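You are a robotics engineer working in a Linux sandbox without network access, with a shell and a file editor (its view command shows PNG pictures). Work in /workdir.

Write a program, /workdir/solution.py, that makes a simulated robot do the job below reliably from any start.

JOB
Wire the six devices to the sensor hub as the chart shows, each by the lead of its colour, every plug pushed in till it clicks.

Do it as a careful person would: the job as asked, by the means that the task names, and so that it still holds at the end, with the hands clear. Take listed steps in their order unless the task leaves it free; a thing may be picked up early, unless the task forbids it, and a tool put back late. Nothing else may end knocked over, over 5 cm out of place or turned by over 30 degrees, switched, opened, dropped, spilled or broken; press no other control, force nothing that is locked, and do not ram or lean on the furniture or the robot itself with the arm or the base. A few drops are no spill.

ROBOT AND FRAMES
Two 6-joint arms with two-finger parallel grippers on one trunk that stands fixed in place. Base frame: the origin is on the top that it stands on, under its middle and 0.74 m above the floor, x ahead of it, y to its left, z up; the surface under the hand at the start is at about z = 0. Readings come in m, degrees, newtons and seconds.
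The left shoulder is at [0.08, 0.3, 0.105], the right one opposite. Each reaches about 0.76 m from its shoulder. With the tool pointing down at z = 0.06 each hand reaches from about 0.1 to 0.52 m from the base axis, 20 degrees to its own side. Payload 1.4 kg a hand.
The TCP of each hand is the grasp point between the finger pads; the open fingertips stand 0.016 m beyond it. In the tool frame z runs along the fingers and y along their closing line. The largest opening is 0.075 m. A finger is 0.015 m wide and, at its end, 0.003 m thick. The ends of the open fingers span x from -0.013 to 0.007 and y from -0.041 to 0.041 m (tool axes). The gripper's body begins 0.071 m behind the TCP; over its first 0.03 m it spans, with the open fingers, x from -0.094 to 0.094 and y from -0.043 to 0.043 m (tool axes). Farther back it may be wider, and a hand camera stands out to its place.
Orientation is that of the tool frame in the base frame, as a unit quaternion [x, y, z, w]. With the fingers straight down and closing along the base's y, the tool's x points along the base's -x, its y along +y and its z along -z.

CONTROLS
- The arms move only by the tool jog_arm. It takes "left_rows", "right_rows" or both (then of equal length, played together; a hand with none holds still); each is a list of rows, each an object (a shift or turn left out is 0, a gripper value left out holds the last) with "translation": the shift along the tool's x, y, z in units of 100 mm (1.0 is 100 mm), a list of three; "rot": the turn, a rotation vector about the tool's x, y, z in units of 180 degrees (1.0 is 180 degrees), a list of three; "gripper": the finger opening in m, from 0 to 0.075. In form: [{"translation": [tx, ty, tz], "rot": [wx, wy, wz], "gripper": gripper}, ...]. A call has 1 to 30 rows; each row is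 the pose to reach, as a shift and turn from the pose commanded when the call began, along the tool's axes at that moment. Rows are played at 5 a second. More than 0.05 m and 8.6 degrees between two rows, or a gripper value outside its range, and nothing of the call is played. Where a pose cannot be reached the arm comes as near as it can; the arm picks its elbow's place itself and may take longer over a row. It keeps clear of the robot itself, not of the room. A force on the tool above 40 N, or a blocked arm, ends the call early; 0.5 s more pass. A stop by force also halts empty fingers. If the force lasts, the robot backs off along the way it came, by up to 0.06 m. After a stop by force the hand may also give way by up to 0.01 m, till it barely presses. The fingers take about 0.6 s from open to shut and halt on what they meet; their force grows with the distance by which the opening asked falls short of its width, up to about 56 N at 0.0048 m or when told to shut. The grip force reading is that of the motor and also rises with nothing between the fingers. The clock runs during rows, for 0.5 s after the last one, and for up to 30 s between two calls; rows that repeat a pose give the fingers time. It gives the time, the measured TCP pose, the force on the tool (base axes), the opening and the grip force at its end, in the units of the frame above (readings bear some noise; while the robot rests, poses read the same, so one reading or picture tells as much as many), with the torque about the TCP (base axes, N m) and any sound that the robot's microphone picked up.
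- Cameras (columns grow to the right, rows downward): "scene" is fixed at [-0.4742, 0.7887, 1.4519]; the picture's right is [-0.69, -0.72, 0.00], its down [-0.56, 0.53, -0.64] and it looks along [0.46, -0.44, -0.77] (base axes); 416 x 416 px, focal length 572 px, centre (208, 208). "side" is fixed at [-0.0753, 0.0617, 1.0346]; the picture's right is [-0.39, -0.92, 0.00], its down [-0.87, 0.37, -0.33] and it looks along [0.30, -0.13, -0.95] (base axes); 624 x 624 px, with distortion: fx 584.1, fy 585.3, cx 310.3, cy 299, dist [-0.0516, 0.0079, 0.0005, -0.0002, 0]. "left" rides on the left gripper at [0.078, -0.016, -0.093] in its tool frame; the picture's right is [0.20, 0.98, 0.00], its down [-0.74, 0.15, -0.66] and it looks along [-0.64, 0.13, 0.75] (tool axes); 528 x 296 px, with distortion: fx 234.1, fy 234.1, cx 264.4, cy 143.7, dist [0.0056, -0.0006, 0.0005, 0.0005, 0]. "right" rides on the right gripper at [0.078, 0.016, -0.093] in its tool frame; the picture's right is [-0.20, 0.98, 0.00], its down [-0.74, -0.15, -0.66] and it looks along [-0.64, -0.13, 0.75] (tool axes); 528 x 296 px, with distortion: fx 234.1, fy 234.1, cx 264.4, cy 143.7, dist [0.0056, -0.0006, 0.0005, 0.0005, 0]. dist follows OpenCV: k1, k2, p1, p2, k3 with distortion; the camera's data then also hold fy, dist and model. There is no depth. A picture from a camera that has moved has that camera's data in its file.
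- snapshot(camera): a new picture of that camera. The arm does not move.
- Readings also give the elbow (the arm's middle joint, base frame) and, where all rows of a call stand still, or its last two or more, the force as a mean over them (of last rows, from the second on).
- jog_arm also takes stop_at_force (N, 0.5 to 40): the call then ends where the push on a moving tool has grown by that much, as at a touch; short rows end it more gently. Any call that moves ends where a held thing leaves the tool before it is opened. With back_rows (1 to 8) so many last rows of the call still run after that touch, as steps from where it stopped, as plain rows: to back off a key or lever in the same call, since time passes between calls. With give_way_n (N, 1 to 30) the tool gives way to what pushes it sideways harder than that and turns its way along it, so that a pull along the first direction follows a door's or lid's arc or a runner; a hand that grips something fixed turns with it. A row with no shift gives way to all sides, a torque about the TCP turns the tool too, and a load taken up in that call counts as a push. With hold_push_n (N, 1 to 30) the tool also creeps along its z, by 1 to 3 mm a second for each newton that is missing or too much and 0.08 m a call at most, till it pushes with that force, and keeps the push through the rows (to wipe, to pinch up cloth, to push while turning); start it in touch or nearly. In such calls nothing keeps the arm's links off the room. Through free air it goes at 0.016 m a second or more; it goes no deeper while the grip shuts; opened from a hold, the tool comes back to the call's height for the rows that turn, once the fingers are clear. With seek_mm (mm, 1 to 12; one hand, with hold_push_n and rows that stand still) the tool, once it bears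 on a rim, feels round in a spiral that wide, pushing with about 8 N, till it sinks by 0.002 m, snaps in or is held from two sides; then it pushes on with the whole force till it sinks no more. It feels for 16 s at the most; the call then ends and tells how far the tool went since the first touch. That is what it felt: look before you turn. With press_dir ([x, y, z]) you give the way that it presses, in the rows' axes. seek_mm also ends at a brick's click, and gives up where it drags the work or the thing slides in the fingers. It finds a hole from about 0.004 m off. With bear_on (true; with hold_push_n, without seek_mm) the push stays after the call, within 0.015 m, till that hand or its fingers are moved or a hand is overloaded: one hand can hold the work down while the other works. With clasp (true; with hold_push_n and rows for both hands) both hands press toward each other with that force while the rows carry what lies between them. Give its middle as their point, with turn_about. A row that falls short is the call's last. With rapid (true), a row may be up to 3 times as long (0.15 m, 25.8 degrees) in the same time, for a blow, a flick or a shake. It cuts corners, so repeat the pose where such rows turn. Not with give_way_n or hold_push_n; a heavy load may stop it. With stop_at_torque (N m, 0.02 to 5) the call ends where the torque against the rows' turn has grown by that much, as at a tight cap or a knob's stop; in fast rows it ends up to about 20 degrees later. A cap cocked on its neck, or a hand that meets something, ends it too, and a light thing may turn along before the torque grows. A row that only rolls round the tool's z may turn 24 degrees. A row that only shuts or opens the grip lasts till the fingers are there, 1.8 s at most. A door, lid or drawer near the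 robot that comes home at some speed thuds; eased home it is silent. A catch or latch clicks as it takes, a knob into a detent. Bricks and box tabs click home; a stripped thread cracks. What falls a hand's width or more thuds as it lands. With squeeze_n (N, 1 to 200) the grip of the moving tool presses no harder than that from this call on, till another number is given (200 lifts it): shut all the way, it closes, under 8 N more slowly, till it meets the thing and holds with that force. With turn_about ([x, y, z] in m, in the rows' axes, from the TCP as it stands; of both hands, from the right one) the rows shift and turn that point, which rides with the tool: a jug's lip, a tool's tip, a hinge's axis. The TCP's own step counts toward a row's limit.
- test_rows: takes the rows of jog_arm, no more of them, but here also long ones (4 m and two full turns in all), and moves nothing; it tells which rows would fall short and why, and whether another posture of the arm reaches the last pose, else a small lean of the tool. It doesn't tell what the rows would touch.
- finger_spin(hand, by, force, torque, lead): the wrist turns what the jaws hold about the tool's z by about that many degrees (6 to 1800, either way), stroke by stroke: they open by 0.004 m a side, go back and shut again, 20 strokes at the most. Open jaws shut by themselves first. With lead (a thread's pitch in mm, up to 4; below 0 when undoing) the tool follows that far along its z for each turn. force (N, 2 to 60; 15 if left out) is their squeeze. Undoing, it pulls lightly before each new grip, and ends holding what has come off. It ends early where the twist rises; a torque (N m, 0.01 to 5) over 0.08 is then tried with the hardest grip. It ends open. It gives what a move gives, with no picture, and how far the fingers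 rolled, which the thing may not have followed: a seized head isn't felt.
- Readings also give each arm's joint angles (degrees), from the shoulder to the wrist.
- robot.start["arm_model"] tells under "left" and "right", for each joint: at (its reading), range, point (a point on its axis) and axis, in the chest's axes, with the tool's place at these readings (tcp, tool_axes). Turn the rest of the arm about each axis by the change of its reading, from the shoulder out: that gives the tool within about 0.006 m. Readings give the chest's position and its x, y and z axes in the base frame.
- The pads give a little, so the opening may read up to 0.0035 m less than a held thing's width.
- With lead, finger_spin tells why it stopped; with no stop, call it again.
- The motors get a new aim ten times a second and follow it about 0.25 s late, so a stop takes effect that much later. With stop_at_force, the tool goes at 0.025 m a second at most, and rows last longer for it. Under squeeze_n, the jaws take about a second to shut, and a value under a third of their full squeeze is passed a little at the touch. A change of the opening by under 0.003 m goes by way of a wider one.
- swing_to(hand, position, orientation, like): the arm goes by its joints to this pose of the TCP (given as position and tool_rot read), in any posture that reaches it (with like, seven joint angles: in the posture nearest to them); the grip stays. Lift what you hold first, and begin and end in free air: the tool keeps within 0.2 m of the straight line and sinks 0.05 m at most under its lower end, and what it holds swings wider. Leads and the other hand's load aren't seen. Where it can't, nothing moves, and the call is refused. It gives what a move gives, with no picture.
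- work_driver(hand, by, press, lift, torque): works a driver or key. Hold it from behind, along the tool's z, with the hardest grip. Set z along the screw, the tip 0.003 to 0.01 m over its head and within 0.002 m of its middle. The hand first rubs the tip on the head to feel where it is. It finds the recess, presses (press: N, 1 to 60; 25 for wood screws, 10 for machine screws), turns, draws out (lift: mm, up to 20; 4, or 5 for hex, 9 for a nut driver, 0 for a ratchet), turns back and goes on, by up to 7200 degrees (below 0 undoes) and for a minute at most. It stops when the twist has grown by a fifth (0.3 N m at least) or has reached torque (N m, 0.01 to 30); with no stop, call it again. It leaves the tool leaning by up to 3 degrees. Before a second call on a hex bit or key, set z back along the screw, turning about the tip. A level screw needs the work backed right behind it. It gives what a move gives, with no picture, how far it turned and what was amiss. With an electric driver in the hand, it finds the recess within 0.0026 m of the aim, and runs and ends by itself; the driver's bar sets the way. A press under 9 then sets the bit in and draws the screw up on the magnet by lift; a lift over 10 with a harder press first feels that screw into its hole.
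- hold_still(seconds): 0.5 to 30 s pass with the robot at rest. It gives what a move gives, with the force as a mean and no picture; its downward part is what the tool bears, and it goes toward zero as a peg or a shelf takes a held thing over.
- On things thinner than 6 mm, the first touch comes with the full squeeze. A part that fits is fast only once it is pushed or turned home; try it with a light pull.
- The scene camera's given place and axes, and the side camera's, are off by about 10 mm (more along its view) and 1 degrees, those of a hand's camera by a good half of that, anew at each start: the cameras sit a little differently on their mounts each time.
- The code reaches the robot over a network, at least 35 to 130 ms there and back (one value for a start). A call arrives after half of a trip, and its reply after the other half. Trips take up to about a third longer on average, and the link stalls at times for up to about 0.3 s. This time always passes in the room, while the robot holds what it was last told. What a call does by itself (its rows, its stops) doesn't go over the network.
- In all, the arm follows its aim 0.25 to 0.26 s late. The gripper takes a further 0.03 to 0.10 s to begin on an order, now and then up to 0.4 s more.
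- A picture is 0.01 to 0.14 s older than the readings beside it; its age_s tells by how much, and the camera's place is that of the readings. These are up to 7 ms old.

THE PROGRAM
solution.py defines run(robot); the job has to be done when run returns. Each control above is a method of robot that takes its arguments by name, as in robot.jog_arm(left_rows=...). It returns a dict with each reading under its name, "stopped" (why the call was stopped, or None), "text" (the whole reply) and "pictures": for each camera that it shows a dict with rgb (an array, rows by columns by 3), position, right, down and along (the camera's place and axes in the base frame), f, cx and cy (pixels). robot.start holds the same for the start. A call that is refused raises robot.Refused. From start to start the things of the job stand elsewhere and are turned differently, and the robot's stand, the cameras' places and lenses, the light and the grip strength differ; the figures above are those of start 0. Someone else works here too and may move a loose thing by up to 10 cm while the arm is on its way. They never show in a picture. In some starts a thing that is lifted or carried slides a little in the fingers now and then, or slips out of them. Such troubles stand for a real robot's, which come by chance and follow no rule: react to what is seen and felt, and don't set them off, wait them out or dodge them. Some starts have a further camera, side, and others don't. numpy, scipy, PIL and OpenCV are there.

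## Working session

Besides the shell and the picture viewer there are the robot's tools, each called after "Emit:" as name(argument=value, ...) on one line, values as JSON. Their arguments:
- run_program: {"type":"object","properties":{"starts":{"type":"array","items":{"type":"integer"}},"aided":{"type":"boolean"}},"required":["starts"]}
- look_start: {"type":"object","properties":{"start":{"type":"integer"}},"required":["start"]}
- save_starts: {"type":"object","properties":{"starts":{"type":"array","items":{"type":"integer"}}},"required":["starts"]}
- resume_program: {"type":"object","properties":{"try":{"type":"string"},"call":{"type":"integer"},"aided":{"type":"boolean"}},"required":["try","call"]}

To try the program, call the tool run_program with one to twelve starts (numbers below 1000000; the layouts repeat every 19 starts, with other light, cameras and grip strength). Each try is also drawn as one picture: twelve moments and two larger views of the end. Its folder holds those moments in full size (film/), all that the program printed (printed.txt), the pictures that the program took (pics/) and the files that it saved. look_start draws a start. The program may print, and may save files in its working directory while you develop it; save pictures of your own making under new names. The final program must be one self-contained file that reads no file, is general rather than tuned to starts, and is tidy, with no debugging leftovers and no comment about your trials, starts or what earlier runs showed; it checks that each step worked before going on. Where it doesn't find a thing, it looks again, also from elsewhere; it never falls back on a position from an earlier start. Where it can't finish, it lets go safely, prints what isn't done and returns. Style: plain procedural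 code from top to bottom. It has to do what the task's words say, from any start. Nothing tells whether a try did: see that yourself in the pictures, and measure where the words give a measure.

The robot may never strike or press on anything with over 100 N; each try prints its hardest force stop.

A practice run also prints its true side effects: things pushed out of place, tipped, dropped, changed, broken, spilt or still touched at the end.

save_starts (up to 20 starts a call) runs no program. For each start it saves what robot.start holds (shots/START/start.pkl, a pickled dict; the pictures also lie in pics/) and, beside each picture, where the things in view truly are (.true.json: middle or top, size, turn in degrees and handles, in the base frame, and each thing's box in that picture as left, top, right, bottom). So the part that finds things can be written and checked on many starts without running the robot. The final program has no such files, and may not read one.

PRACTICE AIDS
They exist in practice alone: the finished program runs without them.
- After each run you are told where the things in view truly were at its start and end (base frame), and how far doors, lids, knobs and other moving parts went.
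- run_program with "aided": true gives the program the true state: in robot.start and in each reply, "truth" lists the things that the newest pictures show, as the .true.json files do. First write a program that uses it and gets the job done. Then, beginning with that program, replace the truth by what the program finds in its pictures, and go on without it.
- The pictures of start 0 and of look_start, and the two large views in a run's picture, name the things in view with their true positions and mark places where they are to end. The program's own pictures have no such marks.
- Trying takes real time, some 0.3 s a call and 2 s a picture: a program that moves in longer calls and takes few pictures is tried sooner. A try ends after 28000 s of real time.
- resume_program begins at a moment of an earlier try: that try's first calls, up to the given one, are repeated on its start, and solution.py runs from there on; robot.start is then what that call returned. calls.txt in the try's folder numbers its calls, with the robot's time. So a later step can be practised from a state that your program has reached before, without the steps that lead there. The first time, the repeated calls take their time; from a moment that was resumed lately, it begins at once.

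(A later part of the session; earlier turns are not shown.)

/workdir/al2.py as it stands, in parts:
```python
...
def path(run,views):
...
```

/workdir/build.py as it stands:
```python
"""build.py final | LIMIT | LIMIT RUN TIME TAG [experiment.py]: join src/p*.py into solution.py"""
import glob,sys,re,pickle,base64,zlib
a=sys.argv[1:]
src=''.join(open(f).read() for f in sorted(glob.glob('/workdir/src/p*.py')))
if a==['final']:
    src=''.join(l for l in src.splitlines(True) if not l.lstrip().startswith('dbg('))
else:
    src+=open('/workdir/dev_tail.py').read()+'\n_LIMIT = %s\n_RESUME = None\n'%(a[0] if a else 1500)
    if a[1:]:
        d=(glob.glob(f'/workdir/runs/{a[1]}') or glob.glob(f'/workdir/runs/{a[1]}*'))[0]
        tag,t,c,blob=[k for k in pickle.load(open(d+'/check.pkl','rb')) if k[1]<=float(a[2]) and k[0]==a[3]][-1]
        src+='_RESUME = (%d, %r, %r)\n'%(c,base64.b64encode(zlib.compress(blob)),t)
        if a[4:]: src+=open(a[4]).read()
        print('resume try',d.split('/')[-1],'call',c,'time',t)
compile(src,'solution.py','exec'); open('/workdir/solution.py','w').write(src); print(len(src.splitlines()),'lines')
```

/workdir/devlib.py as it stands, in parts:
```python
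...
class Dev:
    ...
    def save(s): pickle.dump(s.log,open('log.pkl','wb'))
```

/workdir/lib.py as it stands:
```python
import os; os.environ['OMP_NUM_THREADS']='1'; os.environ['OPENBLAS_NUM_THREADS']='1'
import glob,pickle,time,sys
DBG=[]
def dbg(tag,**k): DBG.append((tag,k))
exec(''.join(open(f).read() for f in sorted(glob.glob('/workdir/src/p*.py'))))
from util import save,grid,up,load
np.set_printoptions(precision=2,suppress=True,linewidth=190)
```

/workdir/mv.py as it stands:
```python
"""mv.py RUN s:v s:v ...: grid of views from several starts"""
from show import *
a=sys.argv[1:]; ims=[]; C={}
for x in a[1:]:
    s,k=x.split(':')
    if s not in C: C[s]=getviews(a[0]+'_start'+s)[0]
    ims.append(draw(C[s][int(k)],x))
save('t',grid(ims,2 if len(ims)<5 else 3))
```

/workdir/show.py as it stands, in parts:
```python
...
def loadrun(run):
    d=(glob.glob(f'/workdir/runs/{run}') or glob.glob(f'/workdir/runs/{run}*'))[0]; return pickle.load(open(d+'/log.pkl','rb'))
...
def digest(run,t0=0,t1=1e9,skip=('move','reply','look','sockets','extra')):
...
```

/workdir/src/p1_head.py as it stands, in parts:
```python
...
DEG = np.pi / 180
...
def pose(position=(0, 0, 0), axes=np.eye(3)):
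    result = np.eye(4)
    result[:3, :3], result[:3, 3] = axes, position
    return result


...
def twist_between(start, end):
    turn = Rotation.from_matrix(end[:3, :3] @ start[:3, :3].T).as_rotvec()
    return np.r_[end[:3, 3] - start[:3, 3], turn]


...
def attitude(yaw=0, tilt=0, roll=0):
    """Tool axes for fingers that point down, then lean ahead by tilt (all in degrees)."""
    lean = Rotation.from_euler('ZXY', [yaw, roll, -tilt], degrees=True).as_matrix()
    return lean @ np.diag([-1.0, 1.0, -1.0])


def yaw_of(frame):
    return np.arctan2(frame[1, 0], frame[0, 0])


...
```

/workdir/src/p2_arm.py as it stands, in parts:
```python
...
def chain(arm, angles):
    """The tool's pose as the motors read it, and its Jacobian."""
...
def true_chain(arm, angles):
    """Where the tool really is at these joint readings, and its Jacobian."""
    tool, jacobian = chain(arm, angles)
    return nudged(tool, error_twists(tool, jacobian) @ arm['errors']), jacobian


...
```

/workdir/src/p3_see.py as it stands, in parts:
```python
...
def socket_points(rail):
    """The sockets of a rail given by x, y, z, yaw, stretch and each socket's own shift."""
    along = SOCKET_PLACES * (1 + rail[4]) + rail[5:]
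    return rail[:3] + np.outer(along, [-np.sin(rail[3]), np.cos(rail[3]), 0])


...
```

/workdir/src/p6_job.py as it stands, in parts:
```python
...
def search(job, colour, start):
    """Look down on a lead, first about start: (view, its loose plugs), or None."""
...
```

View /workdir/v/t.png

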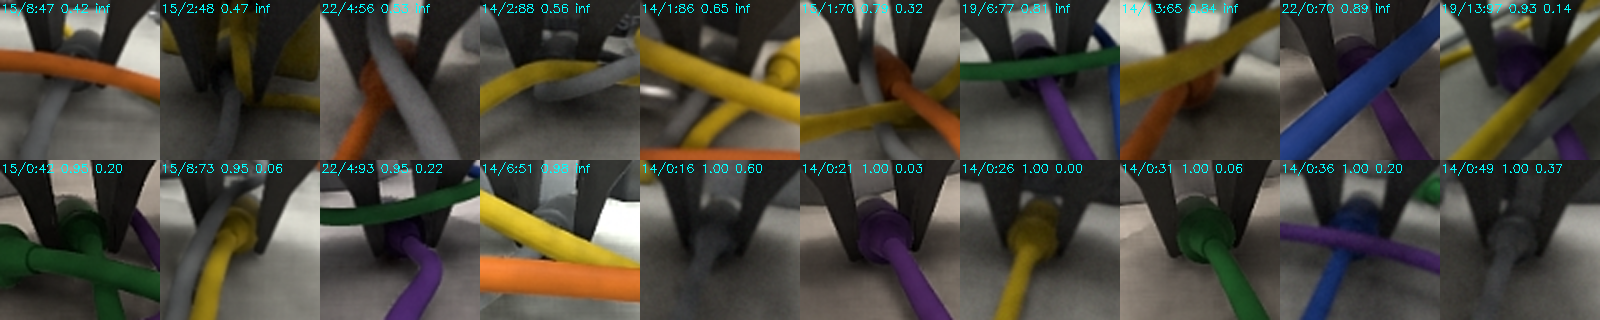

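```bash
cd /workdir && python3 br.py 022_start3 300 420 | cut -c1-260; python3 - <<'E'
from show import *
L,st,job=loadrun('022_start3'); n=0
for tag,t,c,d,_ in L:
    if tag=='stopped' and t>100:
        n+=1
        if n<4: print(t,c,d['why'],d['text'][-420:],'\n')
        if n==1: t1=t
digest('022_start3',t1-8,t1+14,skip=('reply','look','sockets','extra'))
E
```

```text
== 022_start3 :3/6/12 OK
311 v48 gree 345,-273 y7 m0.01|353,-338 y7 m0.01 >s10 r hov49 m0.01 p-1/0 E28,81,26,25,28,35>-17 NOGRIP 6.2 drag REACH REACH REACH REACH REACH REACH REACH REACH [339 F 40 N] REACH REACH REACH
347 v50 blue 390,-262 y-7 m0.01 >s5 r REACH REACH REACH REACH REACH REACH REACH REACH REACH REACH REACH
375 v51 blue 390,-262 y-7 m0.01 >s5 r REACH REACH REACH REACH REACH REACH REACH REACH REACH REACH REACH
402 v52 blue 392,-262 y-7 m0.01 >s5 r REACH REACH REACH REACH REACH REACH REACH REACH
213.2 139 None ot: [0.029, 0.986, -0.026, 0.164]
right_ft_force: [0.0, 0.4, 0.2]
right_torque: [-0.03, -0.01, -0.06]
right_finger_gap: 0.0751
right_grasp_force: 0.0
right_joint angles: [-23.3, -14.7, 0.0, 99.5, 76.5, 85.9, -19.2]
right_elbow: [0.0169, -0.2811, 0.3602]
left joints allow a turn about the tool's z of: [0.0, -180.0]
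chest position: [-0.0001, 0.0002, 0.105]
chest axes: [[1.0, 0.0, 0.0], [0.0, 1.0, 0.0], [0.0, 0.0, 1.0]] 

324.2 219 None rce: 0.0
right_joint angles: [7.6, -51.8, 0.0, 156.7, 27.8, 97.6, 9.9]
right_elbow: [-0.1261, -0.3251, 0.268]
right hand out of reach, approached as far as the arm can: row 3 (row 3: the arm would meet the robot's body; short by 0.006 m and 0.0 degrees)
right joints allow a turn about the tool's z of: [120.0, 0.0]
chest position: [-0.0001, 0.0002, 0.105]
chest axes: [[1.0, 0.0, 0.0], [0.0, 1.0, 0.0], [0.0, 0.0, 1.0]] 

326.4 221 None e: 0.0
right_joint angles: [8.9, -51.3, 0.0, 157.0, 28.4, 99.7, 11.2]
right_elbow: [-0.1239, -0.3289, 0.2699]
right hand out of reach, approached as far as the arm can: row 2 (row 2: the arm would meet the robot's body; short by 0.031 m and 0.0 degrees)
right joints allow a turn about the tool's z of: [110.0, 0.0]
chest position: [-0.0001, 0.0002, 0.105]
chest axes: [[1.0, 0.0, 0.0], [0.0, 1.0, 0.0], [0.0, 0.0, 1.0]] 

206 c137 v35 move l [351. -65.  68.] off [ 0.8 -2.1 -2.3] [-0.3 -0.1  0.1] rest 0 
206 c137 v35 note {'s': 'arch6'}
213 139 OUT OF REACH w a turn about the tool's z of: [0.0, -180.0]
chest position: [-0.0001, 0.0002, 0.105]
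chest axes: [[1.0, 0.0, 0.0], [0.0, 1.0, 0.0], [0.0, 0.0, 1.0]]
218 c141 v35 move l [334. 266.  68.] off [ 4.2 -2.8  1.1] [ 0.1 -0.6 -0.7] rest 3 
218 c142 v36 held [-1.8  0.  15.8] p39.6 y0.0 m0.18  err [-1.5  5.9  1.8] y0 tilt93
220 c143 v36 move l [357. 303.  47.] off [-3.2 -0.4 -0.8] [-0.2  0.7  0.1] rest 0 
221 c144 v36 move l [371. 303.  47.] off [-0.2 -0.6  0.6] [-0.3  0.2  0. ] rest 2 
221 c145 v37 lined 1 [-8.2 -0.9  1.4] roll 0  err [-2.1  7.8 -0.4] y0 tilt92
223 c146 v37 move l [380. 303.  47.] off [-0.5  0.2  0.9] [0.1 0.2 0. ] rest 1 T
223 c146 v37 step {'depth': np.float64(0.001), 'read': np.float64(0.0004495319221823013), 'tip': [0.0, 0.0, 0.002]}
224 c147 v37 move l [383. 303.  47.] off [-0.4 -0.2  0.3] [0.1 0.1 0. ] rest 1 T
224 c147 v37 step {'depth': np.float64(0.004), 'read': np.float64(0.0035475746860356076), 'tip': [0.004, -0.0, 0.001]}
225 c148 v37 move l [386. 303.  47.] off [-2.2 -0.4 -0.9] [ 0.1  0.6 -0.1] rest 1 T
225 c148 v37 step {'depth': np.float64(0.007), 'read': np.float64(0.004718464667840059), 'tip': [0.005, -0.001, -0.0]}
226 c149 v37 move l [389. 303.  47.] off [-4.6  0.4 -1.7] [0.3 0.8 0.1] rest 1 T
226 c149 v37 step {'depth': np.float64(0.01), 'read': np.float64(0.005269475424404905), 'tip': [0.005, 0.0, -0.001]}
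```

```bash
cd /workdir && python3 - <<'E'
from show import *
import re
digest('022_start3',320,345,skip=('look','sockets','extra','stopped'))
print()
for run in sorted(glob.glob('runs/01[3459]*')+glob.glob('runs/022*')):
    L,st,job=loadrun(run[5:]); n=0; last=-99
    for tag,t,c,d,_ in L:
        if tag=='stopped' and 'out of reach' in d['text']:
            if t-last>15:
                m=re.search(r'(left|right) hand out of reach[^(]*(.*)',d['text']); a=re.search(r'joint angles: (.*)',d['text'])
                print(run[5:],t,m.group(1) if m else '',m.group(2)[:90] if m else '',a.group(1) if a else '')
            last=t
E
```

```text
322 c217 v49 reply {'extra': {}, 'stopped': None, 'left_ft_force': [0.3, -1.2, 0.7], 'right_ft_force': [1.5, -0.6, 1.1], 'left_finger_gap': 0.0224, 'right_finger_gap': 0.0062, 'left_grasp_force': 0.1, 'right_grasp_force': 56.5}
322 c217 v49 move r [ 266. -281.   24.] off [ 1.4 -2.   1.5] [-0.2 -0.9 -0.1] rest 1 T
323 c218 v49 reply {'extra': {}, 'stopped': None, 'left_ft_force': [-0.7, 1.3, 1.0], 'right_ft_force': [0.3, -1.2, 1.7], 'left_finger_gap': 0.0224, 'right_finger_gap': 0.0251, 'left_grasp_force': 0.0, 'right_grasp_force': 0.0}
324 c219 v49 reply {'extra': {}, 'stopped': None, 'left_ft_force': [-0.7, -0.2, -0.5], 'right_ft_force': [0.1, -0.4, -2.2], 'left_finger_gap': 0.0224, 'right_finger_gap': 0.0251, 'left_grasp_force': 0.1, 'right_grasp_force': 0.0}
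324 219 OUT OF REACH ow a turn about the tool's z of: [120.0, 0.0]
chest position: [-0.0001, 0.0002, 0.105]
chest axes: [[1.0, 0.0, 0.0], [0.0, 1.0, 0.0], [0.0, 0.0, 1.0]]
325 c220 v49 reply {'extra': {}, 'stopped': None, 'left_ft_force': [0.1, -0.6, -0.2], 'right_ft_force': [-6.9, -0.4, 10.6], 'left_finger_gap': 0.0224, 'right_finger_gap': 0.0251, 'left_grasp_force': 0.1, 'right_grasp_force': 0.1}
325 c220 v49 plan {'cost': np.float64(1.888344256807947), 'order': ['b5', 'g10', 'g8', 'p11', 'o6']}
326 c221 v49 reply {'extra': {}, 'stopped': None, 'left_ft_force': [0.2, 0.3, -0.3], 'right_ft_force': [-0.2, -1.3, -2.7], 'left_finger_gap': 0.0224, 'right_finger_gap': 0.0751, 'left_grasp_force': 0.1, 'right_grasp_force': 0.0}
326 221 OUT OF REACH ow a turn about the tool's z of: [110.0, 0.0]
chest position: [-0.0001, 0.0002, 0.105]
chest axes: [[1.0, 0.0, 0.0], [0.0, 1.0, 0.0], [0.0, 0.0, 1.0]]
327 c222 v49 reply {'extra': {}, 'stopped': None, 'left_ft_force': [0.1, -0.6, -1.1], 'right_ft_force': [-9.0, -1.0, 14.2], 'left_finger_gap': 0.0224, 'right_finger_gap': 0.0748, 'left_grasp_force': 0.1, 'right_grasp_force': 0.1}
328 c223 v49 reply {'extra': {}, 'stopped': None, 'left_ft_force': [-0.1, -0.9, -0.1], 'right_ft_force': [-0.5, 0.3, -3.7], 'left_finger_gap': 0.0224, 'right_finger_gap': 0.0751, 'left_grasp_force': 0.0, 'right_grasp_force': 0.1}
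328 223 OUT OF REACH ow a turn about the tool's z of: [120.0, 0.0]
chest position: [-0.0001, 0.0002, 0.105]
chest axes: [[1.0, 0.0, 0.0], [0.0, 1.0, 0.0], [0.0, 0.0, 1.0]]
329 c224 v49 reply {'extra': {}, 'stopped': None, 'left_ft_force': [0.2, -0.4, 0.0], 'right_ft_force': [-10.3, -3.9, 16.5], 'left_finger_gap': 0.0224, 'right_finger_gap': 0.0745, 'left_grasp_force': 0.0, 'right_grasp_force': 0.1}
330 c225 v49 reply {'extra': {}, 'stopped': None, 'left_ft_force': [-0.6, -0.5, -0.7], 'right_ft_force': [0.2, 0.6, -1.3], 'left_finger_gap': 0.0224, 'right_finger_gap': 0.0751, 'left_grasp_force': 0.0, 'right_grasp_force': 0.1}
330 225 OUT OF REACH ow a turn about the tool's z of: [110.0, 0.0]
chest position: [-0.0001, 0.0002, 0.105]
chest axes: [[1.0, 0.0, 0.0], [0.0, 1.0, 0.0], [0.0, 0.0, 1.0]]
331 c226 v49 reply {'extra': {}, 'stopped': None, 'left_ft_force': [0.1, -0.7, 0.5], 'right_ft_force': [-9.0, -4.3, 15.7], 'left_finger_gap': 0.0224, 'right_finger_gap': 0.0745, 'left_grasp_force': 0.1, 'right_grasp_force': 0.0}
332 c227 v49 reply {'extra': {}, 'stopped': None, 'left_ft_force': [-0.4, 0.4, 0.2], 'right_ft_force': [-1.1, 0.1, -2.7], 'left_finger_gap': 0.0224, 'right_finger_gap': 0.0751, 'left_grasp_force': 0.1, 'right_grasp_force': 0.0}
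332 227 OUT OF REACH ow a turn about the tool's z of: [110.0, 0.0]
chest position: [-0.0001, 0.0002, 0.105]
chest axes: [[1.0, 0.0, 0.0], [0.0, 1.0, 0.0], [0.0, 0.0, 1.0]]
333 c228 v49 reply {'extra': {}, 'stopped': None, 'left_ft_force': [0.1, -0.3, -0.5], 'right_ft_force': [-8.7, -2.3, 14.7], 'left_finger_gap': 0.0224, 'right_finger_gap': 0.0748, 'left_grasp_force': 0.1, 'right_grasp_force': 0.1}
334 c229 v49 reply {'extra': {}, 'stopped': None, 'left_ft_force': [1.3, -0.9, 0.3], 'right_ft_force': [-0.1, 0.0, -2.4], 'left_finger_gap': 0.0224, 'right_finger_gap': 0.0751, 'left_grasp_force': 0.1, 'right_grasp_force': 0.1}
334 229 OUT OF REACH ow a turn about the tool's z of: [120.0, 0.0]
chest position: [-0.0001, 0.0002, 0.105]
chest axes: [[1.0, 0.0, 0.0], [0.0, 1.0, 0.0], [0.0, 0.0, 1.0]]
335 c230 v49 reply {'extra': {}, 'stopped': None, 'left_ft_force': [-0.1, 0.0, -0.4], 'right_ft_force': [-9.4, -4.1, 15.9], 'left_finger_gap': 0.0224, 'right_finger_gap': 0.0745, 'left_grasp_force': 0.0, 'right_grasp_force': 0.1}
336 c231 v49 reply {'extra': {}, 'stopped': None, 'left_ft_force': [-0.4, -0.1, 0.0], 'right_ft_force': [-0.1, -0.8, -3.0], 'left_finger_gap': 0.0224, 'right_finger_gap': 0.0751, 'left_grasp_force': 0.0, 'right_grasp_force': 0.1}
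336 231 OUT OF REACH ow a turn about the tool's z of: [110.0, 0.0]
chest position: [-0.0001, 0.0002, 0.105]
chest axes: [[1.0, 0.0, 0.0], [0.0, 1.0, 0.0], [0.0, 0.0, 1.0]]
337 c232 v49 reply {'extra': {}, 'stopped': None, 'left_ft_force': [0.1, 0.6, -0.2], 'right_ft_force': [-9.6, -2.5, 13.4], 'left_finger_gap': 0.0224, 'right_finger_gap': 0.0745, 'left_grasp_force': 0.1, 'right_grasp_force': 0.1}
338 c233 v49 reply {'extra': {}, 'stopped': None, 'left_ft_force': [0.2, -0.7, 0.1], 'right_ft_force': [0.4, 0.5, -1.3], 'left_finger_gap': 0.0224, 'right_finger_gap': 0.0751, 'left_grasp_force': 0.1, 'right_grasp_force': 0.0}
338 233 OUT OF REACH ow a turn about the tool's z of: [110.0, 0.0]
chest position: [-0.0001, 0.0002, 0.105]
chest axes: [[1.0, 0.0, 0.0], [0.0, 1.0, 0.0], [0.0, 0.0, 1.0]]
339 234 REPLY stopped in row 1 (right hand): the force on the tool passed its limit at 40 N (the re  [0.3, -0.7, -0.3] [-0.7, -1.2, -1.0]
339 c234 v49 reply {'extra': {'stops so far': '1, the hardest at 40 N', 'stopped in row 1 (right hand)': 'the force on the tool passed its limit at 40 N (the readings are from after the stop); the commanded pose is now the measured one'}, 'stopped': 'stopped in row 1 (right hand): the force on the tool passed its limit at 40 N (the readings are from after the stop); the commanded pose is now the measured one', 'left_ft_force': [0.3, -0.7, -0.3], 'right_ft_force': [-0.7, -1.2, -1.0], 'left_finger_gap': 0.0224, 'right_finger_gap': 0.0751, 'left_grasp_force': 0.0, 'right_grasp_force': 0.0}
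340 c235 v49 reply {'extra': {'stops so far': '1, the hardest at 40 N'}, 'stopped': None, 'left_ft_force': [0.4, -0.2, -0.6], 'right_ft_force': [1.1, -0.6, -3.0], 'left_finger_gap': 0.0224, 'right_finger_gap': 0.0751, 'left_grasp_force': 0.1, 'right_grasp_force': 0.1}
340 235 OUT OF REACH .0, 0.0]
chest position: [-0.0001, 0.0002, 0.105]
chest axes: [[1.0, 0.0, 0.0], [0.0, 1.0, 0.0], [0.0, 0.0, 1.0]]
stops so far: 1, the hardest at 40 N
340 c236 v49 reply {'extra': {'stops so far': '1, the hardest at 40 N'}, 'stopped': None, 'left_ft_force': [-0.8, 0.0, 0.5], 'right_ft_force': [-3.9, -0.1, 8.1], 'left_finger_gap': 0.0224, 'right_finger_gap': 0.0748, 'left_grasp_force': 0.1, 'right_grasp_force': 0.0}
341 c237 v49 reply {'extra': {'stops so far': '1, the hardest at 40 N'}, 'stopped': None, 'left_ft_force': [-0.1, 0.1, -1.0], 'right_ft_force': [-0.2, 0.3, -1.9], 'left_finger_gap': 0.0224, 'right_finger_gap': 0.0751, 'left_grasp_force': 0.0, 'right_grasp_force': 0.1}
341 237 OUT OF REACH .0, 0.0]
chest position: [-0.0001, 0.0002, 0.105]
chest axes: [[1.0, 0.0, 0.0], [0.0, 1.0, 0.0], [0.0, 0.0, 1.0]]
stops so far: 1, the hardest at 40 N
342 c238 v49 reply {'extra': {'stops so far': '1, the hardest at 40 N'}, 'stopped': None, 'left_ft_force': [0.4, -0.3, 0.4], 'right_ft_force': [-3.4, -1.2, 9.2], 'left_finger_gap': 0.0224, 'right_finger_gap': 0.0748, 'left_grasp_force': 0.2, 'right_grasp_force': 0.1}
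343 c239 v49 reply {'extra': {'stops so far': '1, the hardest at 40 N'}, 'stopped': None, 'left_ft_force': [-1.6, 0.2, 0.9], 'right_ft_force': [0.9, -0.3, -0.9], 'left_finger_gap': 0.0224, 'right_finger_gap': 0.0751, 'left_grasp_force': 0.1, 'right_grasp_force': 0.0}
343 239 OUT OF REACH .0, 0.0]
chest position: [-0.0001, 0.0002, 0.105]
chest axes: [[1.0, 0.0, 0.0], [0.0, 1.0, 0.0], [0.0, 0.0, 1.0]]
stops so far: 1, the hardest at 40 N
344 c240 v49 reply {'extra': {'stops so far': '1, the hardest at 40 N'}, 'stopped': None, 'left_ft_force': [-0.5, -1.0, -0.4], 'right_ft_force': [-4.3, 0.1, 6.2], 'left_finger_gap': 0.0224, 'right_finger_gap': 0.0748, 'left_grasp_force': 0.0, 'right_grasp_force': 0.0}

015_start0 224.6 right (row 3: joint 4 at its end (1 is at the shoulder); short by 0.033 m and 1.0 degrees) [0.6, -11.4, 0.0, 112.5, 87.2, 88.8, 4.2]
019_start0 520.8   [-18.8, -9.0, 0.0, 95.6, 84.6, 86.4, -15.4]
019_start6 548.3 right (row 1: the arm can't take that pose from this posture; short by 0.0 m and 4.0 degrees) [-20.6, -24.2, 0.0, 153.1, 4.4, 75.2, -15.3]
022_start3 17.3 right (row 5: the arm would meet the robot's body; short by 0.008 m and 2.0 degrees) [-4.7, -46.1, 0.0, 147.7, 33.0, 78.3, -14.4]
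022_start3 324.2 right (row 3: the arm would meet the robot's body; short by 0.006 m and 0.0 degrees) [7.6, -51.8, 0.0, 156.7, 27.8, 97.6, 9.9]
022_start3 477.8 right (row 1: the arm would meet the robot's body; short by 0.024 m and 1.0 degrees) [7.9, -50.2, 0.0, 160.2, 27.5, 97.9, 10.4]
022_start3 519.5 right (row 1: the arm would meet the robot's body; short by 0.025 m and 1.0 degrees) [7.8, -50.2, 0.0, 160.4, 27.1, 97.9, 10.5]
022_start3 560.7 right (row 1: the arm would meet the robot's body; short by 0.026 m and 1.0 degrees) [8.3, -49.8, 0.0, 160.1, 27.4, 98.2, 10.6]
```

```bash
cd /workdir && python3 - <<'E'
from show import *
L,st,job=loadrun('022_start3'); a=job['arms']['right']; print(a['points'])
for q in ([-4.7, -46.1, 147.7, 33.0, 78.3, -14.4],[7.6, -51.8,  156.7, 27.8, 97.6, 9.9],[7.9, -50.2, 160.2, 27.5, 97.9, 10.4]):
    T=chain(a,np.array(q)*DEG)[0]; U=true_chain(a,np.array(q)*DEG)[0]
    print(T[:3,3]*1e3,'cam read',((T@np.linalg.inv(a['unmount']))[:3,3]-a['points'][1])*1e3,'true',((U@a['mount'])[:3,3]-a['points'][1])*1e3)
E
cat > x2.py <<'E'


def experiment(job, data):
    import re
    arm = job['arms']['right']
    for tilt, yaw, y in ((39, 0, -0.3), (39, 0, -0.26), (39, 0, -0.22), (39, 25, -0.3), (39, -25, -0.3), (39, 45, -0.2), (39, 70, -0.2), (39, -60, -0.4), (20, 0, -0.3), (5, 0, -0.3), (5, 180, -0.3), (55, 0, -0.3), (39, 0, 0), (5, 0, 0), (39, 60, 0)):
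        out = []
        for z in (0.02, 0.05, 0.08, 0.12, 0.17):
            start = chain(arm, arm['command'])[0]; rows = []
            goals = [pose([0.36, y, 0.12], attitude(yaw / 2, tilt))] + [pose([x, y, z], attitude(yaw, tilt)) for x in np.arange(0.36, 0.15, -0.008)]
            for g in goals:
                tw = twist_between(start, g).reshape(2, 3) @ start[:3, :3]
                rows.append({'translation': list(tw[0] * 10), 'rot': list(tw[1] / np.pi)})
            try: text = job['robot'].test_rows(right_rows=rows)['text']
            except Exception as e: text = str(e)
            m = re.search(r"rows? (\d+)[^;]{0,80}", text)
            if m:
                g = goals[int(m.group(1)) - 1]; c = (g @ np.linalg.inv(arm['unmount']))[:3, 3] - arm['points'][1]
                out.append('x%.0f c%.0f,%.0f %s' % (g[0, 3] * 1e3, np.hypot(*c[:2]) * 1e3, c[2] * 1e3, 'B' if 'body' in m.group(0) else m.group(0)[5:28]))
            else: out.append('ok')
            if len(out) == 1 and yaw == 0 and y == -0.3 and tilt == 39: print(text[:300])
        print(tilt, yaw, y, ' | '.join(out))
E
python3 build.py 400 022_start2 251 checkpoint x2.py
```

```text
[[ 0.06 -0.3   0.06]
 [ 0.08 -0.3   0.1 ]
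 [ 0.19 -0.27  0.35]
 [ 0.43 -0.22  0.37]
 [ 0.47 -0.21  0.3 ]
 [ 0.43 -0.22  0.26]]
[ 283.06 -295.06   99.48] cam read [ 81.5  -12.49   2.34] true [ 80.05 -17.18  -0.92]
[ 271.43 -286.15   68.85] cam read [ 71.76  34.92 -29.63] true [ 66.99  28.11 -33.16]
[ 257.99 -287.4    40.64] cam read [ 59.38  34.32 -48.22] true [ 54.17  27.5  -49.88]
resume try 022_start2 call 165 time 243.7
1430 lines
```

Emit:
resume_program(try="022_start2", call=165)

```text
start 2: the program ran to its end; ended at 249 s after 75 calls; force stops 0; side effects: none; picture: runs/024_start2/film.png
truly, at the start (base frame, m): grey lead middle [0.229, 0.125, 0.003]; grey plug middle [0.331, 0.201, 0.007], turned -68.0 degrees; grey plug middle [0.355, 0.142, 0.007], turned -68.0 degrees; yellow lead middle [0.231, -0.026, 0.004]; yellow plug middle [0.336, 0.046, 0.007], turned -68.0 degrees; yellow plug middle [0.357, -0.015, 0.007], turned -70.0 degrees; orange lead middle [0.25, 0.3, 0.003]; orange plug middle [0.373, 0.333, 0.007], turned -89.0 degrees; orange plug middle [0.373, 0.269, 0.007], turned -89.0 degrees; blue lead middle [0.256, -0.175, 0.003]; blue plug middle [0.38, -0.201, 0.007], turned -116.0 degrees; blue plug middle [0.351, -0.258, 0.007], turned -116.0 degrees; green lead middle [0.296, -0.382, 0.003]; green plug middle [0.409, -0.324, 0.007], turned -77.0 degrees; green plug middle [0.423, -0.387, 0.007], turned -77.0 degrees; purple lead middle [0.284, -0.093, 0.004]
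truly, at the end (base frame, m): grey lead middle [0.365, 0.178, 0.018]; grey plug middle [0.453, 0.335, 0.035], turned -86.0 degrees; grey plug middle [0.455, 0.025, 0.035], turned -91.0 degrees; yellow lead middle [0.313, 0.031, 0.011]; yellow plug middle [0.454, 0.067, 0.035], turned -90.0 degrees; yellow plug middle [0.407, -0.043, 0.007], turned -97.0 degrees; orange lead middle [0.32, 0.146, 0.011]; orange plug middle [0.455, 0.157, 0.034], turned -89.0 degrees; orange plug middle [0.347, 0.263, 0.007], turned -23.0 degrees; blue lead middle [0.256, -0.175, 0.003]; blue plug middle [0.38, -0.201, 0.007], turned -116.0 degrees; blue plug middle [0.351, -0.258, 0.007], turned -116.0 degrees; green lead middle [0.296, -0.382, 0.003]; green plug middle [0.409, -0.324, 0.007], turned -77.0 degrees; green plug middle [0.423, -0.387, 0.007], turned -77.0 degrees; purple lead middle [0.311, -0.062, 0.004]
right hand would fall short: row 16, 17, 18, 19, 20, 21, 22, 23, 24, 25, 26, 27, 28 (row 16: the arm would meet the robot's body; short by 0.007 m and 0.0 degrees; no clear posture reaches the last pose from here)
39 0 -0.3 x248 c51,-61 6, 17, 18, 19, 20, 21,  | x272 c74,-31 3, 14, 15, 16, 17, 18,  | x272 c74,-1 3, 14, 15, 16, 17, 18,  | x248 c51,39 6, 17, 18, 19, 20, 21,  | ok
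39 0 -0.26 x248 c74,-61 6, 17, 18, 19, 20, 21,  | x248 c74,-31 6, 17, 18, 19, 20, 21,  | x248 c74,-1 6, 17, 18, 19, 20, 21,  | ok | ok
39 0 -0.22 x240 c104,-61 7, 18, 19, 20, 21, 22,  | x160 c104,-31 B | x152 c107,-1 B | ok | ok
39 25 -0.3 x232 c51,-61 8, 19, 20, 21, 22, 23,  | x248 c64,-31 6, 17, 18, 19, 20, 21,  | x256 c71,-1 5, 16, 17, 18, 19, 20,  | x224 c46,39 9, 20, 21, 22, 23, 24,  | x152 c56,89 8 (row 28: joint 4 at i
39 -25 -0.3 x232 c82,-61 8, 19, 20, 21, 22, 23,  | x192 c66,-31 B | x192 c66,-1 B | ok | x152 c71,89 8 (row 28: joint 4 at i
39 45 -0.2 x224 c55,-61 9, 20, 21, 22, 23, 24,  | x240 c69,-31 7, 18, 19, 20, 21, 22,  | x248 c77,-1 6, 17, 18, 19, 20, 21,  | x216 c48,39 B | ok
39 70 -0.2 x168 c33,-61 B | x184 c48,-31 B | x192 c56,-1 B | x168 c33,39 B | ok
39 -60 -0.4 x168 c44,-61 B | x176 c52,-31 B | x176 c52,-1 B | x152 c29,39 B | ok
20 0 -0.3 x256 c73,-23 5, 16, 17, 18, 19, 20,  | x248 c65,7 6, 17, 18, 19, 20, 21,  | x232 c50,37 8, 19, 20, 21, 22, 23,  | x176 c18,77 B | ok
5 0 -0.3 x224 c61,2 9, 20, 21, 22, 23, 24,  | x216 c53,32 B | x192 c31,62 B | ok | x176 c19,152 5, 26, 27, 28 (row 25: 
5 180 -0.3 x360 c366,2 , 3, 4, 5, 6, 7, 8, 9,  | x360 c366,32 , 3, 4, 5, 6, 7, 8, 9,  | x360 c366,62 , 3, 4, 5, 6, 7, 8, 9,  | x360 c366,102 , 3, 4, 5, 6, 7, 8, 9,  | x360 c366,152 , 3, 4, 5, 6, 7, 8, 9, 
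55 0 -0.3 x248 c49,-95 6, 17, 18, 19, 20, 21,  | x248 c49,-65 6, 17, 18, 19, 20, 21,  | x272 c72,-35 3, 14, 15, 16, 17, 18,  | x272 c72,5 3, 14, 15, 16, 17, 18,  | x232 c34,55 8, 19, 20, 21, 22, 23, 
39 0 0 x192 c316,-61 B | x176 c317,-31 B | x168 c318,-1 B | ok | ok
5 0 0 ok | ok | ok | ok | x360 c371,152 , 3, 4, 5, 6, 7, 8, 9, 
39 60 0 ok | ok | ok | ok | ok
filled 4 clock 243.7
```

```bash
cd /workdir && python3 br.py 019_start0 019_start1 019_start2 019_start6 019_start8 019_start13 022_start0 022_start2 022_start3 022_start4 022_start6 022_start13 | grep -E '==|E[0-9,]+>' | grep -vE 'E[0-9],[0-9,]+>0 G' | sed -E 's/ m0\.[0-9]+//g; s/ L[0-9]+:[-0-9\/]+/ L/g; s/(REACH )+/REACH /' | cut -c1-150
```

```text
== 019_start0  plan y3 g4 g0 o2 y1 p7 o6 b9 b5 g10 p11 g8
229 v38 yell 338,-9 y-27 >s1 l hov39 p-1/-1 E256,15,22,178,116,41>26 [236 the held thing left the tool] G3.3 A1.0 L42 GAVE:-3/-1 [253 the held thing l
257 v43 grey 341,388 y49 >s0 l hov44 p-2/0 E45,15,22,25,28,35>26 G-0.6 A0.3 L47 GAVE:6/9 GAVE L L49 GAVE:4/9 GAVE down
369 v55 grey 294,387 y53 >s0 l hov56 p-2/0 E116,139,22,91,63,36>42 NOGRIP 6.0 drag GAVE GAVE GAVE GAVE GAVE GAVE GAVE GAVE GAVE GAVE
629 v97 blue 287,-183 y1|282,-310 y-27 >s9 r hov98 p-2/0 E45,15,22,25,28,35>26 G1.8 A0.4 L OK
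== 019_start1  plan g0 y3 g4 o2 y1 p7 b9 g10 g8 p11 b5 o6 
56 v14 oran 367,298 y-12|355,234 y-12 >s6 l hov15 p-1/0 E0,25,28,35>0 [64 F 40 N] G1.0 down
227 v38 yell 394,37 y-15 >s1 l hov39 p1/0 E73,25,28,35>-17 NOGRIP 6.5 drag
== 019_start2  plan y3 g4 g0 o2 y1 p7 o6 b9 b5 g10 p11 g8
173 v32 oran 358,383 y4|373,256 y-14 >s2 l hov33 p0/0 E40,15,22,49,28,35>26 G0.9 A1.2 L36 GAVE:1/4 GAVE L L L down
357 v51 yell 316,256 y70 >s1 l hov52 p-2/0 E45,15,22,25,28,35>26 G0.5 A0.2 L OK
609 v87 purp 319,-97 y-78 >s11 l(0, 39) hov88 p1 E28,15,22,85,52,35>26 G1.4 nopath[349, -192, 72] nopath[319, -192, 72] down
== 019_start6  plan y3 g4 g0 o2 y1 p7 o6 b9 b5 g10 p11 g8
209 v37 oran 370,409 y10 >s2 l hov38 p-2/0 E143,63,22,25,28,35>42 [222 F 40 N] G3.0 A0.6 L OK
329 v52 blue 348,-232 y-25|375,-173 y-24 >s9 r hov53 p-4/0 E164,15,22,199,105,70>26 G-1.4 A-0.6 L OK
366 v57 blue 369,-266 y-24 >s5 r hov58 p-3/0 E39,269,390,25,28,35>-17 NOGRIP 6.3 drag
488 v75 purp 356,-139 y-42 >s11 r hov76 p-5 E196,17,23,113,95,61>26 G1.6 minf arch4 A1.5 L79 GAVE:-4/-1 GAVE L80 GAVE:-2/1 GAVE down REACH
== 019_start8  plan o2 y3 g4 g0 y1 p7 o6 b9 b5 g10 p11 g8
91 v19 grey 279,152 y28|310,98 y28 >s4 r hov20 p-5/0 E32,15,22,76,73,39>26 G1.3 down 
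332 v48 grey 335,342 y60 >s0 l hov49 p-2/0 E87,59,79,41,28,35>-30 NOGRIP 2.5 drag
350 v50 grey 312,290 y46 >s0 l hov51 p-3/0 E45,15,22,25,73,35>26 G1.1 A1.3 L OK
550 v75 blue 404,-164 y-10 >s5 l hov76 p-3/-1 E3,15,22,68,78,40>0 NOGRIP 25.6
572 v77 blue 406,-161 y-9 >s5 l hov78 p-3/0 E86,15,22,88,57,50>26 nopath[420, -164, 27] NOGRIP 25.5 nopath[389, -155, 110]
589 v79 blue 406,-162 y-9 >s5 r hov80 p-2/0 E78,60,22,82,58,35>42 G0.6 arch2 A-0.0 L OK
== 019_start13  nopath[326, 22, 140] plan o2 y3 g4 p7 b9 g10 g8 p11 o6 g0 y1 b5
121 v23 grey 391,-5 y-5|380,50 y-9 >s4 l hov24 p-4/0 E71,15,22,145,240,284>26 G1.4 A0.1 L OK
743 v125 oran 355,-53 y-54 >s6 l hov126 p-2/0 E45,91,48,25,28,35>-17 NOGRIP 5.5 drag
775 v129 oran 316,-29 y-71 >s6 l hov130 p2/0 E45,15,22,70,28,35>26 G1.2 A0.2
== 022_start0  plan y3 g4 g0 o2 y1 p7 o6 b9 b5 g10 p11 g8
189 v34 yell 337,-4 y-21 >s1 l hov35 p-2/0 E99,15,22,115,76,35>26 G1.6 A0.8 L OK
264 v44 oran 344,384 y33 >s6 l hov45 p-1/0 E156,15,22,52,31,35>26 G-1.7 A-0.2 L OK
338 v54 blue 296,-312 y-48 >s5 r hov55 p-2/0 E94,320,239,25,28,35>-17 NOGRIP 6.0 drag
== 022_start2  plan y3 g4 g0 o2 y1 p7 o6 b9 b5 g10 p11 g8
163 v29 oran 370,331 y0|370,266 y-0 >s2 l hov30 p-1/0 E73,15,22,36,28,35>26 NOGRIP 25.3
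180 v31 oran 369,333 y0|370,268 y-0 >s2 l hov32 p-1/0 E79,60,22,36,28,35>42 NOGRIP 25.5
198 v33 oran 369,333 y0|369,269 y0 >s2 l hov34 p-1/0 E81,60,67,35,28,35>-30 NOGRIP 2.5 drag
334 v50 oran 342,261 y66 >s6 l hov51 p-2/0 E37,15,22,30,30,35>26 G0.4 A0.1 L OK
549 v80 purp 332,-135 y-57 >s11 r hov81 p-2 E45,15,22,25,28,35>26 G2.2 A-2.3 L L L A-2.4 L down
650 v89 purp 414,-363 y2 >s11 r hov90 p-0 E45,60,31,36,40>-17 NOGRIP 6.3 drag
673 v94 purp 363,-362 y-8 >s11 r hov95 p-1 E45,60,22,70,28,35>42 G0.1 A-0.6 L L L L A-0.2 L L down
802 v105 purp 388,-374 y-10 >s11 r hov106 p-0 E45,60,67,79,40,35>-45 NOGRIP 0.0
818 v107 purp 388,-374 y-10 >s11 r hov108 p1 E45,60,67,80,41,80>-30 NOGRIP 0.0
832 v109 purp 397,-364 y-5 >s11 r hov110 p-1 E45,60,67,80,86,80>0 G-0.3 A-1.1 L113
== 022_start3  REACH plan y3 g4 g0 o2 y1 p7 b9 g10 g8 p11 b5 o6
311 v48 gree 345,-273 y7|353,-338 y7 >s10 r hov49 p-1/0 E28,81,26,25,28,35>-17 NOGRIP 6.2 drag REACH [339 F 40 N] REACH REACH REACH
823 v107 oran 334,393 y35 >s6 l hov108 p-2/0 E132,15,22,41,28,35>26 G0.2 A0.2 L111
== 022_start4  plan y3 g4 o2 y1 p7 b9 b5 g10 g8 p11 o6 g0
202 v34 yell 386,-56 y-22 >s1 l hov35 p-0/0 E301,15,22,185,66,57>26 G3.4 A1.8 L OK
246 v39 purp 373,-82 y-39|357,-94 y-60 >s7 l hov40 minf p15 E228,15,22,57,29,35>26 G-1.5 A0.6 L OK
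477 v73 grey 349,189 y124 >s0 l(180, 20) hov74 p-7/15 E94,15,22,153,187,237>26 NOGRIP 24.5
496 v75 grey 351,192 y124 >s0 l(180, 20) hov76 p-8/14 E121,60,22,168,206,290>42 NOGRIP 24.7
633 v91 purp 362,-178 y-48 >s11 r hov92 p-3 E98,36,22,25,28,35>42 G0.4 A-3.0 L OK
675 v96 grey 352,191 y124 >s0 l(180, 20) hov97 p-9/14 E140,60,67,169,222,295>26 NOGRIP 24.5
694 v98 grey 354,195 y122 >s0 l(180, 20) hov99 p-9/14 E103,105,67,169,205,277>42 NOGRIP 24.5
713 v100 grey 355,194 y122 >s0 l(180, 20) hov101 p-5/14 E146,105,112,160,149,217>26 NOGRIP 24.8
733 v102 grey 356,196 y120 >s0 l(180, 20) hov103 p-9/14 E150,150,112,175,170,253>42 NOGRIP 24.8
753 v104 grey 356,195 y120 >s0 l(180, 20) hov105 p-8/14 E133,150,157,182,214,266>0 G0.7 down
777 v107 grey 337,229 y117 >s0 l(180, 20) hov108 p5/0 E90,150,157,25,47,122>-17 NOGRIP 6.5 drag
796 v109 grey 350,186 y117 >s0 l(180, 20) hov110 p-2/8 E112,150,157,171,206,338>0 G0.0 down
820 v112 grey 323,218 y127 >s0 l(180, 20) hov113 p5/0 E135,150,157,70,28,46>-30 NOGRIP 2.2 drag
838 v114 grey 337,191 y128 >s0 l(180, 20) hov115 p0/4 E136,150,157,71,78,128>-17 NOGRIP 2.6 drag
== 022_start6  plan y3 g4 g0 o2 y1 p7 o6 b9 b5 g10 p11 g8
342 v55 blue 347,-233 y-25|374,-173 y-24 >s9 r hov56 p-4/0 E144,15,22,180,82,55>26 G-1.0 A0.1 L OK
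379 v60 blue 361,-267 y-26 >s5 r hov61 p-3/0 E35,147,285,25,28,35>-17 NOGRIP 6.3 drag
519 v79 gree 417,-347 y-4 >s8 r hov80 p-2/0 E197,163,87,39>-45 NOGRIP 2.1 drag
== 022_start13  nopath[326, 21, 140] plan o2 y3 g4 p7 b9 g10 g8 p11 o6 g0 y1 b5
```

```bash
cd /workdir && python3 show.py 022_start2 163 198 look,sockets,extra,reply,search,choice,plan | cut -c1-130;  python3 show.py 019_start8 555 572 look,sockets,extra,reply,search,choice,plan | cut -c1-130; python3 mv.py 022 2:29 2:30 4:73 4:74
```

```text
163 c110 v28 move l [351. 268. 135.] off [ 0.2 -0.7  0.6] [-0.  -0.1  0.2] rest 3 
163 c111 v29 note {'s': 'l'}
167 c112 v29 move l [359. 267.  68.] off [-0.8  1.6  0.4] [ 0.   0.  -0.1] rest 3 
167 c113 v30 hover 373,268,7.1 y1 p-1 m0.10  err [ 0.1 -0.8  0.1] y1 tilt90
167 c113 v30 note {'s': 'E73,15,22,36,28,35>26'}
169 c114 v30 move l [385. 268.  27.] off [ 0.7 -1.7  0.5] [ 0.1  0.  -0.4] rest 2 
170 c115 v30 move l [385. 268.  20.] off [1.5 0.5 0.3] [-0.5 -0.5  0.5] rest 0 T
174 c117 v30 move l [359. 268.  21.] off [11.5  3.6  6. ] [ 0.8 -2.7  0.9] rest 2 
175 c118 v30 move l [359. 268.  18.] off [9.2 1.5 6.2] [ 0.6 -2.9  0.5] rest 1 T
175 c118 v30 grip 0.0253 False
177 c120 v30 move l [368. 270.  74.] off [-9.5 -1.6 -6.7] [-0.   2.3 -0.7] rest 0 
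180 c121 v30 move l [350. 266. 135.] off [-11.1  -2.9  -0.5] [-1.   2.6  0.2] rest 3 
180 c122 v31 note {'s': 'l'}
184 c123 v31 move l [359. 268.  68.] off [-2.2 -0.9  0.1] [0.2 0.  0.1] rest 3 
184 c124 v32 hover 372,267,7.1 y0 p-1 m0.10  err [-0.7 -1.7  0.1] y0 tilt90
184 c124 v32 note {'s': 'E79,60,22,36,28,35>42'}
187 c125 v32 move l [401. 267.  27.] off [ 0.6  1.4 -0.6] [-0.4 -0.1 -0.4] rest 2 
188 c126 v32 move l [401. 267.  20.] off [ 0.4 -0.2  0.1] [0.2 0.2 0.4] rest 0 T
191 c128 v32 move l [359. 267.  21.] off [11.9  2.7  6.7] [ 1.3 -2.7  1. ] rest 2 
192 c129 v32 move l [359. 267.  18.] off [10.   1.2  6.3] [ 0.4 -2.7  0.5] rest 1 T
192 c129 v32 grip 0.0255 False
195 c131 v32 move l [369. 268.  74.] off [-7.1 -0.4 -4.5] [-1.   1.5 -0.1] rest 0 
198 c132 v32 move l [350. 268. 135.] off [-10.6  -3.1   0.8] [-1.5  2.2  0.3] rest 3 
198 c133 v33 note {'s': 'l'}
559 c364 v75 move l [ 393. -162.   68.] off [-4.6  0.8  0.4] [-0.5 -0.2 -0.2] rest 3 
559 c365 v76 hover 404,-166,7.5 y-10 p-3 m0.01  err [-4.7  3.5  0.5] y0 tilt89
559 c365 v76 note {'s': 'E3,15,22,68,78,40>0'}
561 c366 v76 move l [ 392. -164.   27.] off [-1.3  8.6 -5.7] [1.4 0.3 0.4] rest 2 
562 c367 v76 move l [ 392. -164.   18.] off [-2.6  7.3  0.4] [ 1.8 -0.1  0.1] rest 1 T
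562 c367 v76 grip 0.0256 False
565 c369 v76 move l [ 390. -156.   68.] off [-1.7  0.5 -5.5] [-0.1  0.4 -0.4] rest 0 
569 c370 v76 move l [270. 380. 200.] off [-1.2 -3.1 -0.5] [-1.6 -0.2  0.6] rest 0 
572 c371 v76 move r [ 384. -164.  135.] off [-0.6  0.7 -0.6] [ 0.6 -0.1  0. ] rest 3 
572 c372 v77 note {'s': 'l'}
```

View /workdir/v/t.png

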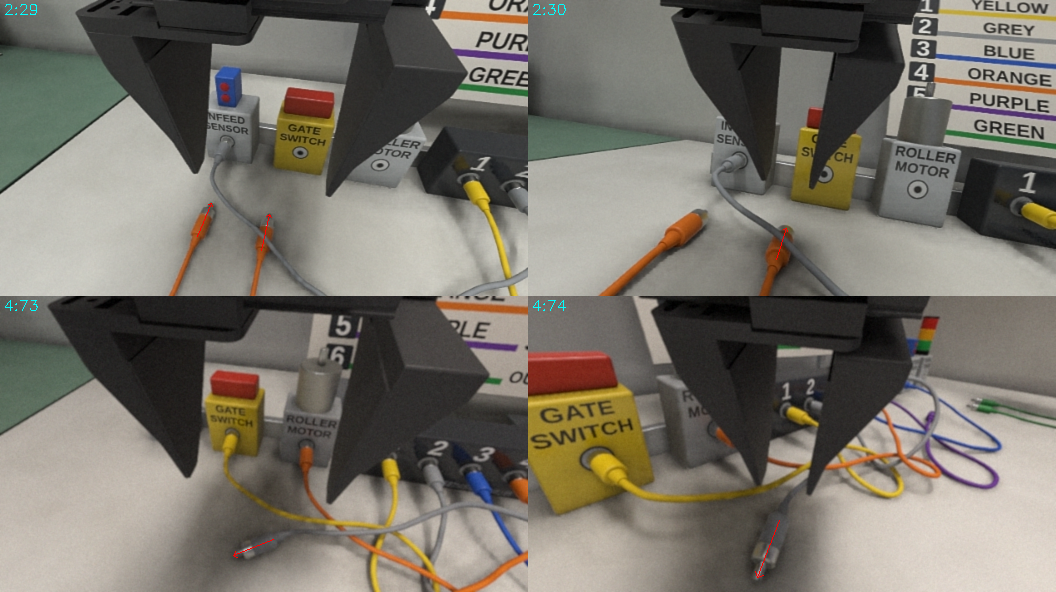

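```bash
cd /workdir && python3 - <<'E'
from show import *
for run in ['022_start0','022_start2','022_start3','022_start4','022_start6','022_start13','019_start1','019_start8','019_start2','019_start6']:
    L,st,job=loadrun(run); lanes=socket_points(job['rail'])[:,1]; face=job['rail'][0]; first={}; last={}; out=[]; n={}
    for tag,t,c,d,_ in L:
        if tag=='search': last[d['colour']]=[p for p,m in d['plugs']]
        if tag=='choice':
            col=d['colour']
            if n.get(col,0)==0:
                o=[p for p in last[col] if np.linalg.norm((p-d['plug'])[:3,3])>0.01]
                if o: first[col]=(d['plug'],o[0],d['socket'])
            elif n[col]==1 and col in first:
                p,tw,s=first.pop(col); sg=np.sign(tw[1,3]-p[1,3]); q=d['plug']
                out.append('%s mv(%+.0f,%+.0f) tw(%+.0f,%+.0f,%+.0f°)'%(col[:2]+col[3],(face-0.016-p[0,3])*1e3,sg*(lanes[s]-p[1,3])*1e3,(q[0,3]-tw[0,3])*1e3,sg*(q[1,3]-tw[1,3])*1e3,sg*(yaw_of(q)-yaw_of(tw))/DEG))
        if tag=='filled': n[d['colour']]=n.get(d['colour'],0)+1
    print(run[4:],' '.join(out))
E
python3 - <<'E'
import sys; sys.path.insert(0,'/workdir')
from lib import *
ims=[]
for r in ('022_start0','022_start6','022_start13'):
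    im=cv2.imread('/workdir/runs/%s/film.png'%r)[...,::-1]; print(im.shape); ims.append(im[im.shape[0]*1//2:])
save('t',ims[1])
E
```

```text
start0 gry mv(+60,-83) tw(-12,+60,+44°) yel mv(+69,-24) tw(+8,+25,+21°) orn mv(+60,-103) tw(+9,+15,+22°) ble mv(+86,-4) tw(+9,+66,+17°) gre mv(+87,-58) tw(-4,+85,+66°)
start2 gry mv(+100,-117) tw(-19,+41,+49°) yel mv(+119,-21) tw(+50,+27,+28°) orn mv(+83,-112) tw(-28,-72,+66°) ble mv(+102,+26) tw(+16,+94,+58°) gre mv(+46,-1) tw(-57,+171,+69°)
start3 gry mv(+77,-75) tw(+17,+46,+31°) yel mv(+52,-32) tw(-5,+102,+60°) ble mv(+48,+17) tw(+26,+37,+20°) orn mv(+25,-129) tw(-8,-6,+4°)
start4 gry mv(+49,-123) tw(+10,+4,+20°) yel mv(+115,-37) tw(+27,+31,+44°) ble mv(+115,+32) tw(+34,+11,+31°) orn mv(+95,-110) tw(+16,+13,+73°) pup mv(+76,+19) tw(+7,+68,+20°) gre mv(+131,+17) tw(-116,+142,+97°)
start6 gry mv(+25,-114) tw(+28,+102,-140°) yel mv(+47,-38) tw(-34,+0,+54°) orn mv(+65,-143) tw(+15,-6,+41°) ble mv(+76,+8) tw(+13,+34,+1°) pup mv(+80,+13) tw(+49,+1,+0°) gre mv(+42,-11) tw(+11,+1,+3°)
start13 gry mv(+65,-14) tw(+37,+35,+22°) yel mv(+64,-7) tw(+38,+57,+25°) gre mv(+80,-27) tw(-68,+131,+74°) pup mv(+105,+15) tw(-60,+135,+69°) orn mv(+41,-29) tw(+5,+16,-2°)
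start1 gry mv(+139,-129) tw(+33,+13,+74°) yel mv(+103,-6) tw(+107,-80,-11°) gre mv(+101,-57) tw(+12,+33,+10°) pup mv(+29,-2) tw(-62,+126,+35°) ble mv(+48,+18) tw(+41,+20,-13°) orn mv(+85,-58) tw(+10,-3,+43°)
start8 yel mv(+42,+6) tw(+10,+3,-9°) orn mv(+119,-101) tw(+14,+37,+73°) gry mv(+106,+191) tw(+7,+1,+12°) ble mv(+76,+12) tw(+18,+17,+1°) pup mv(+54,+29) tw(+21,+3,+13°) gre mv(+124,+10) tw(+22,+53,+29°)
start2 gry mv(+100,-117) tw(+12,+29,+35°) yel mv(+119,-22) tw(+51,+33,+31°) orn mv(+64,-2) tw(+7,+2,+12°) ble mv(+103,+25) tw(+2,+124,+70°) gre mv(+46,-0) tw(-55,+163,+65°)
start6 gry mv(+25,-115) tw(+23,-25,-14°) yel mv(+46,-38) tw(+18,+26,+13°) orn mv(+66,-143) tw(+21,-3,+44°) ble mv(+75,+8) tw(+21,+34,-1°) gre mv(+41,-11) tw(-46,+132,+49°) pup mv(+80,+14) tw(+9,+42,+21°)
(1000, 1280, 3)
(1000, 1280, 3)
(1000, 1280, 3)
```

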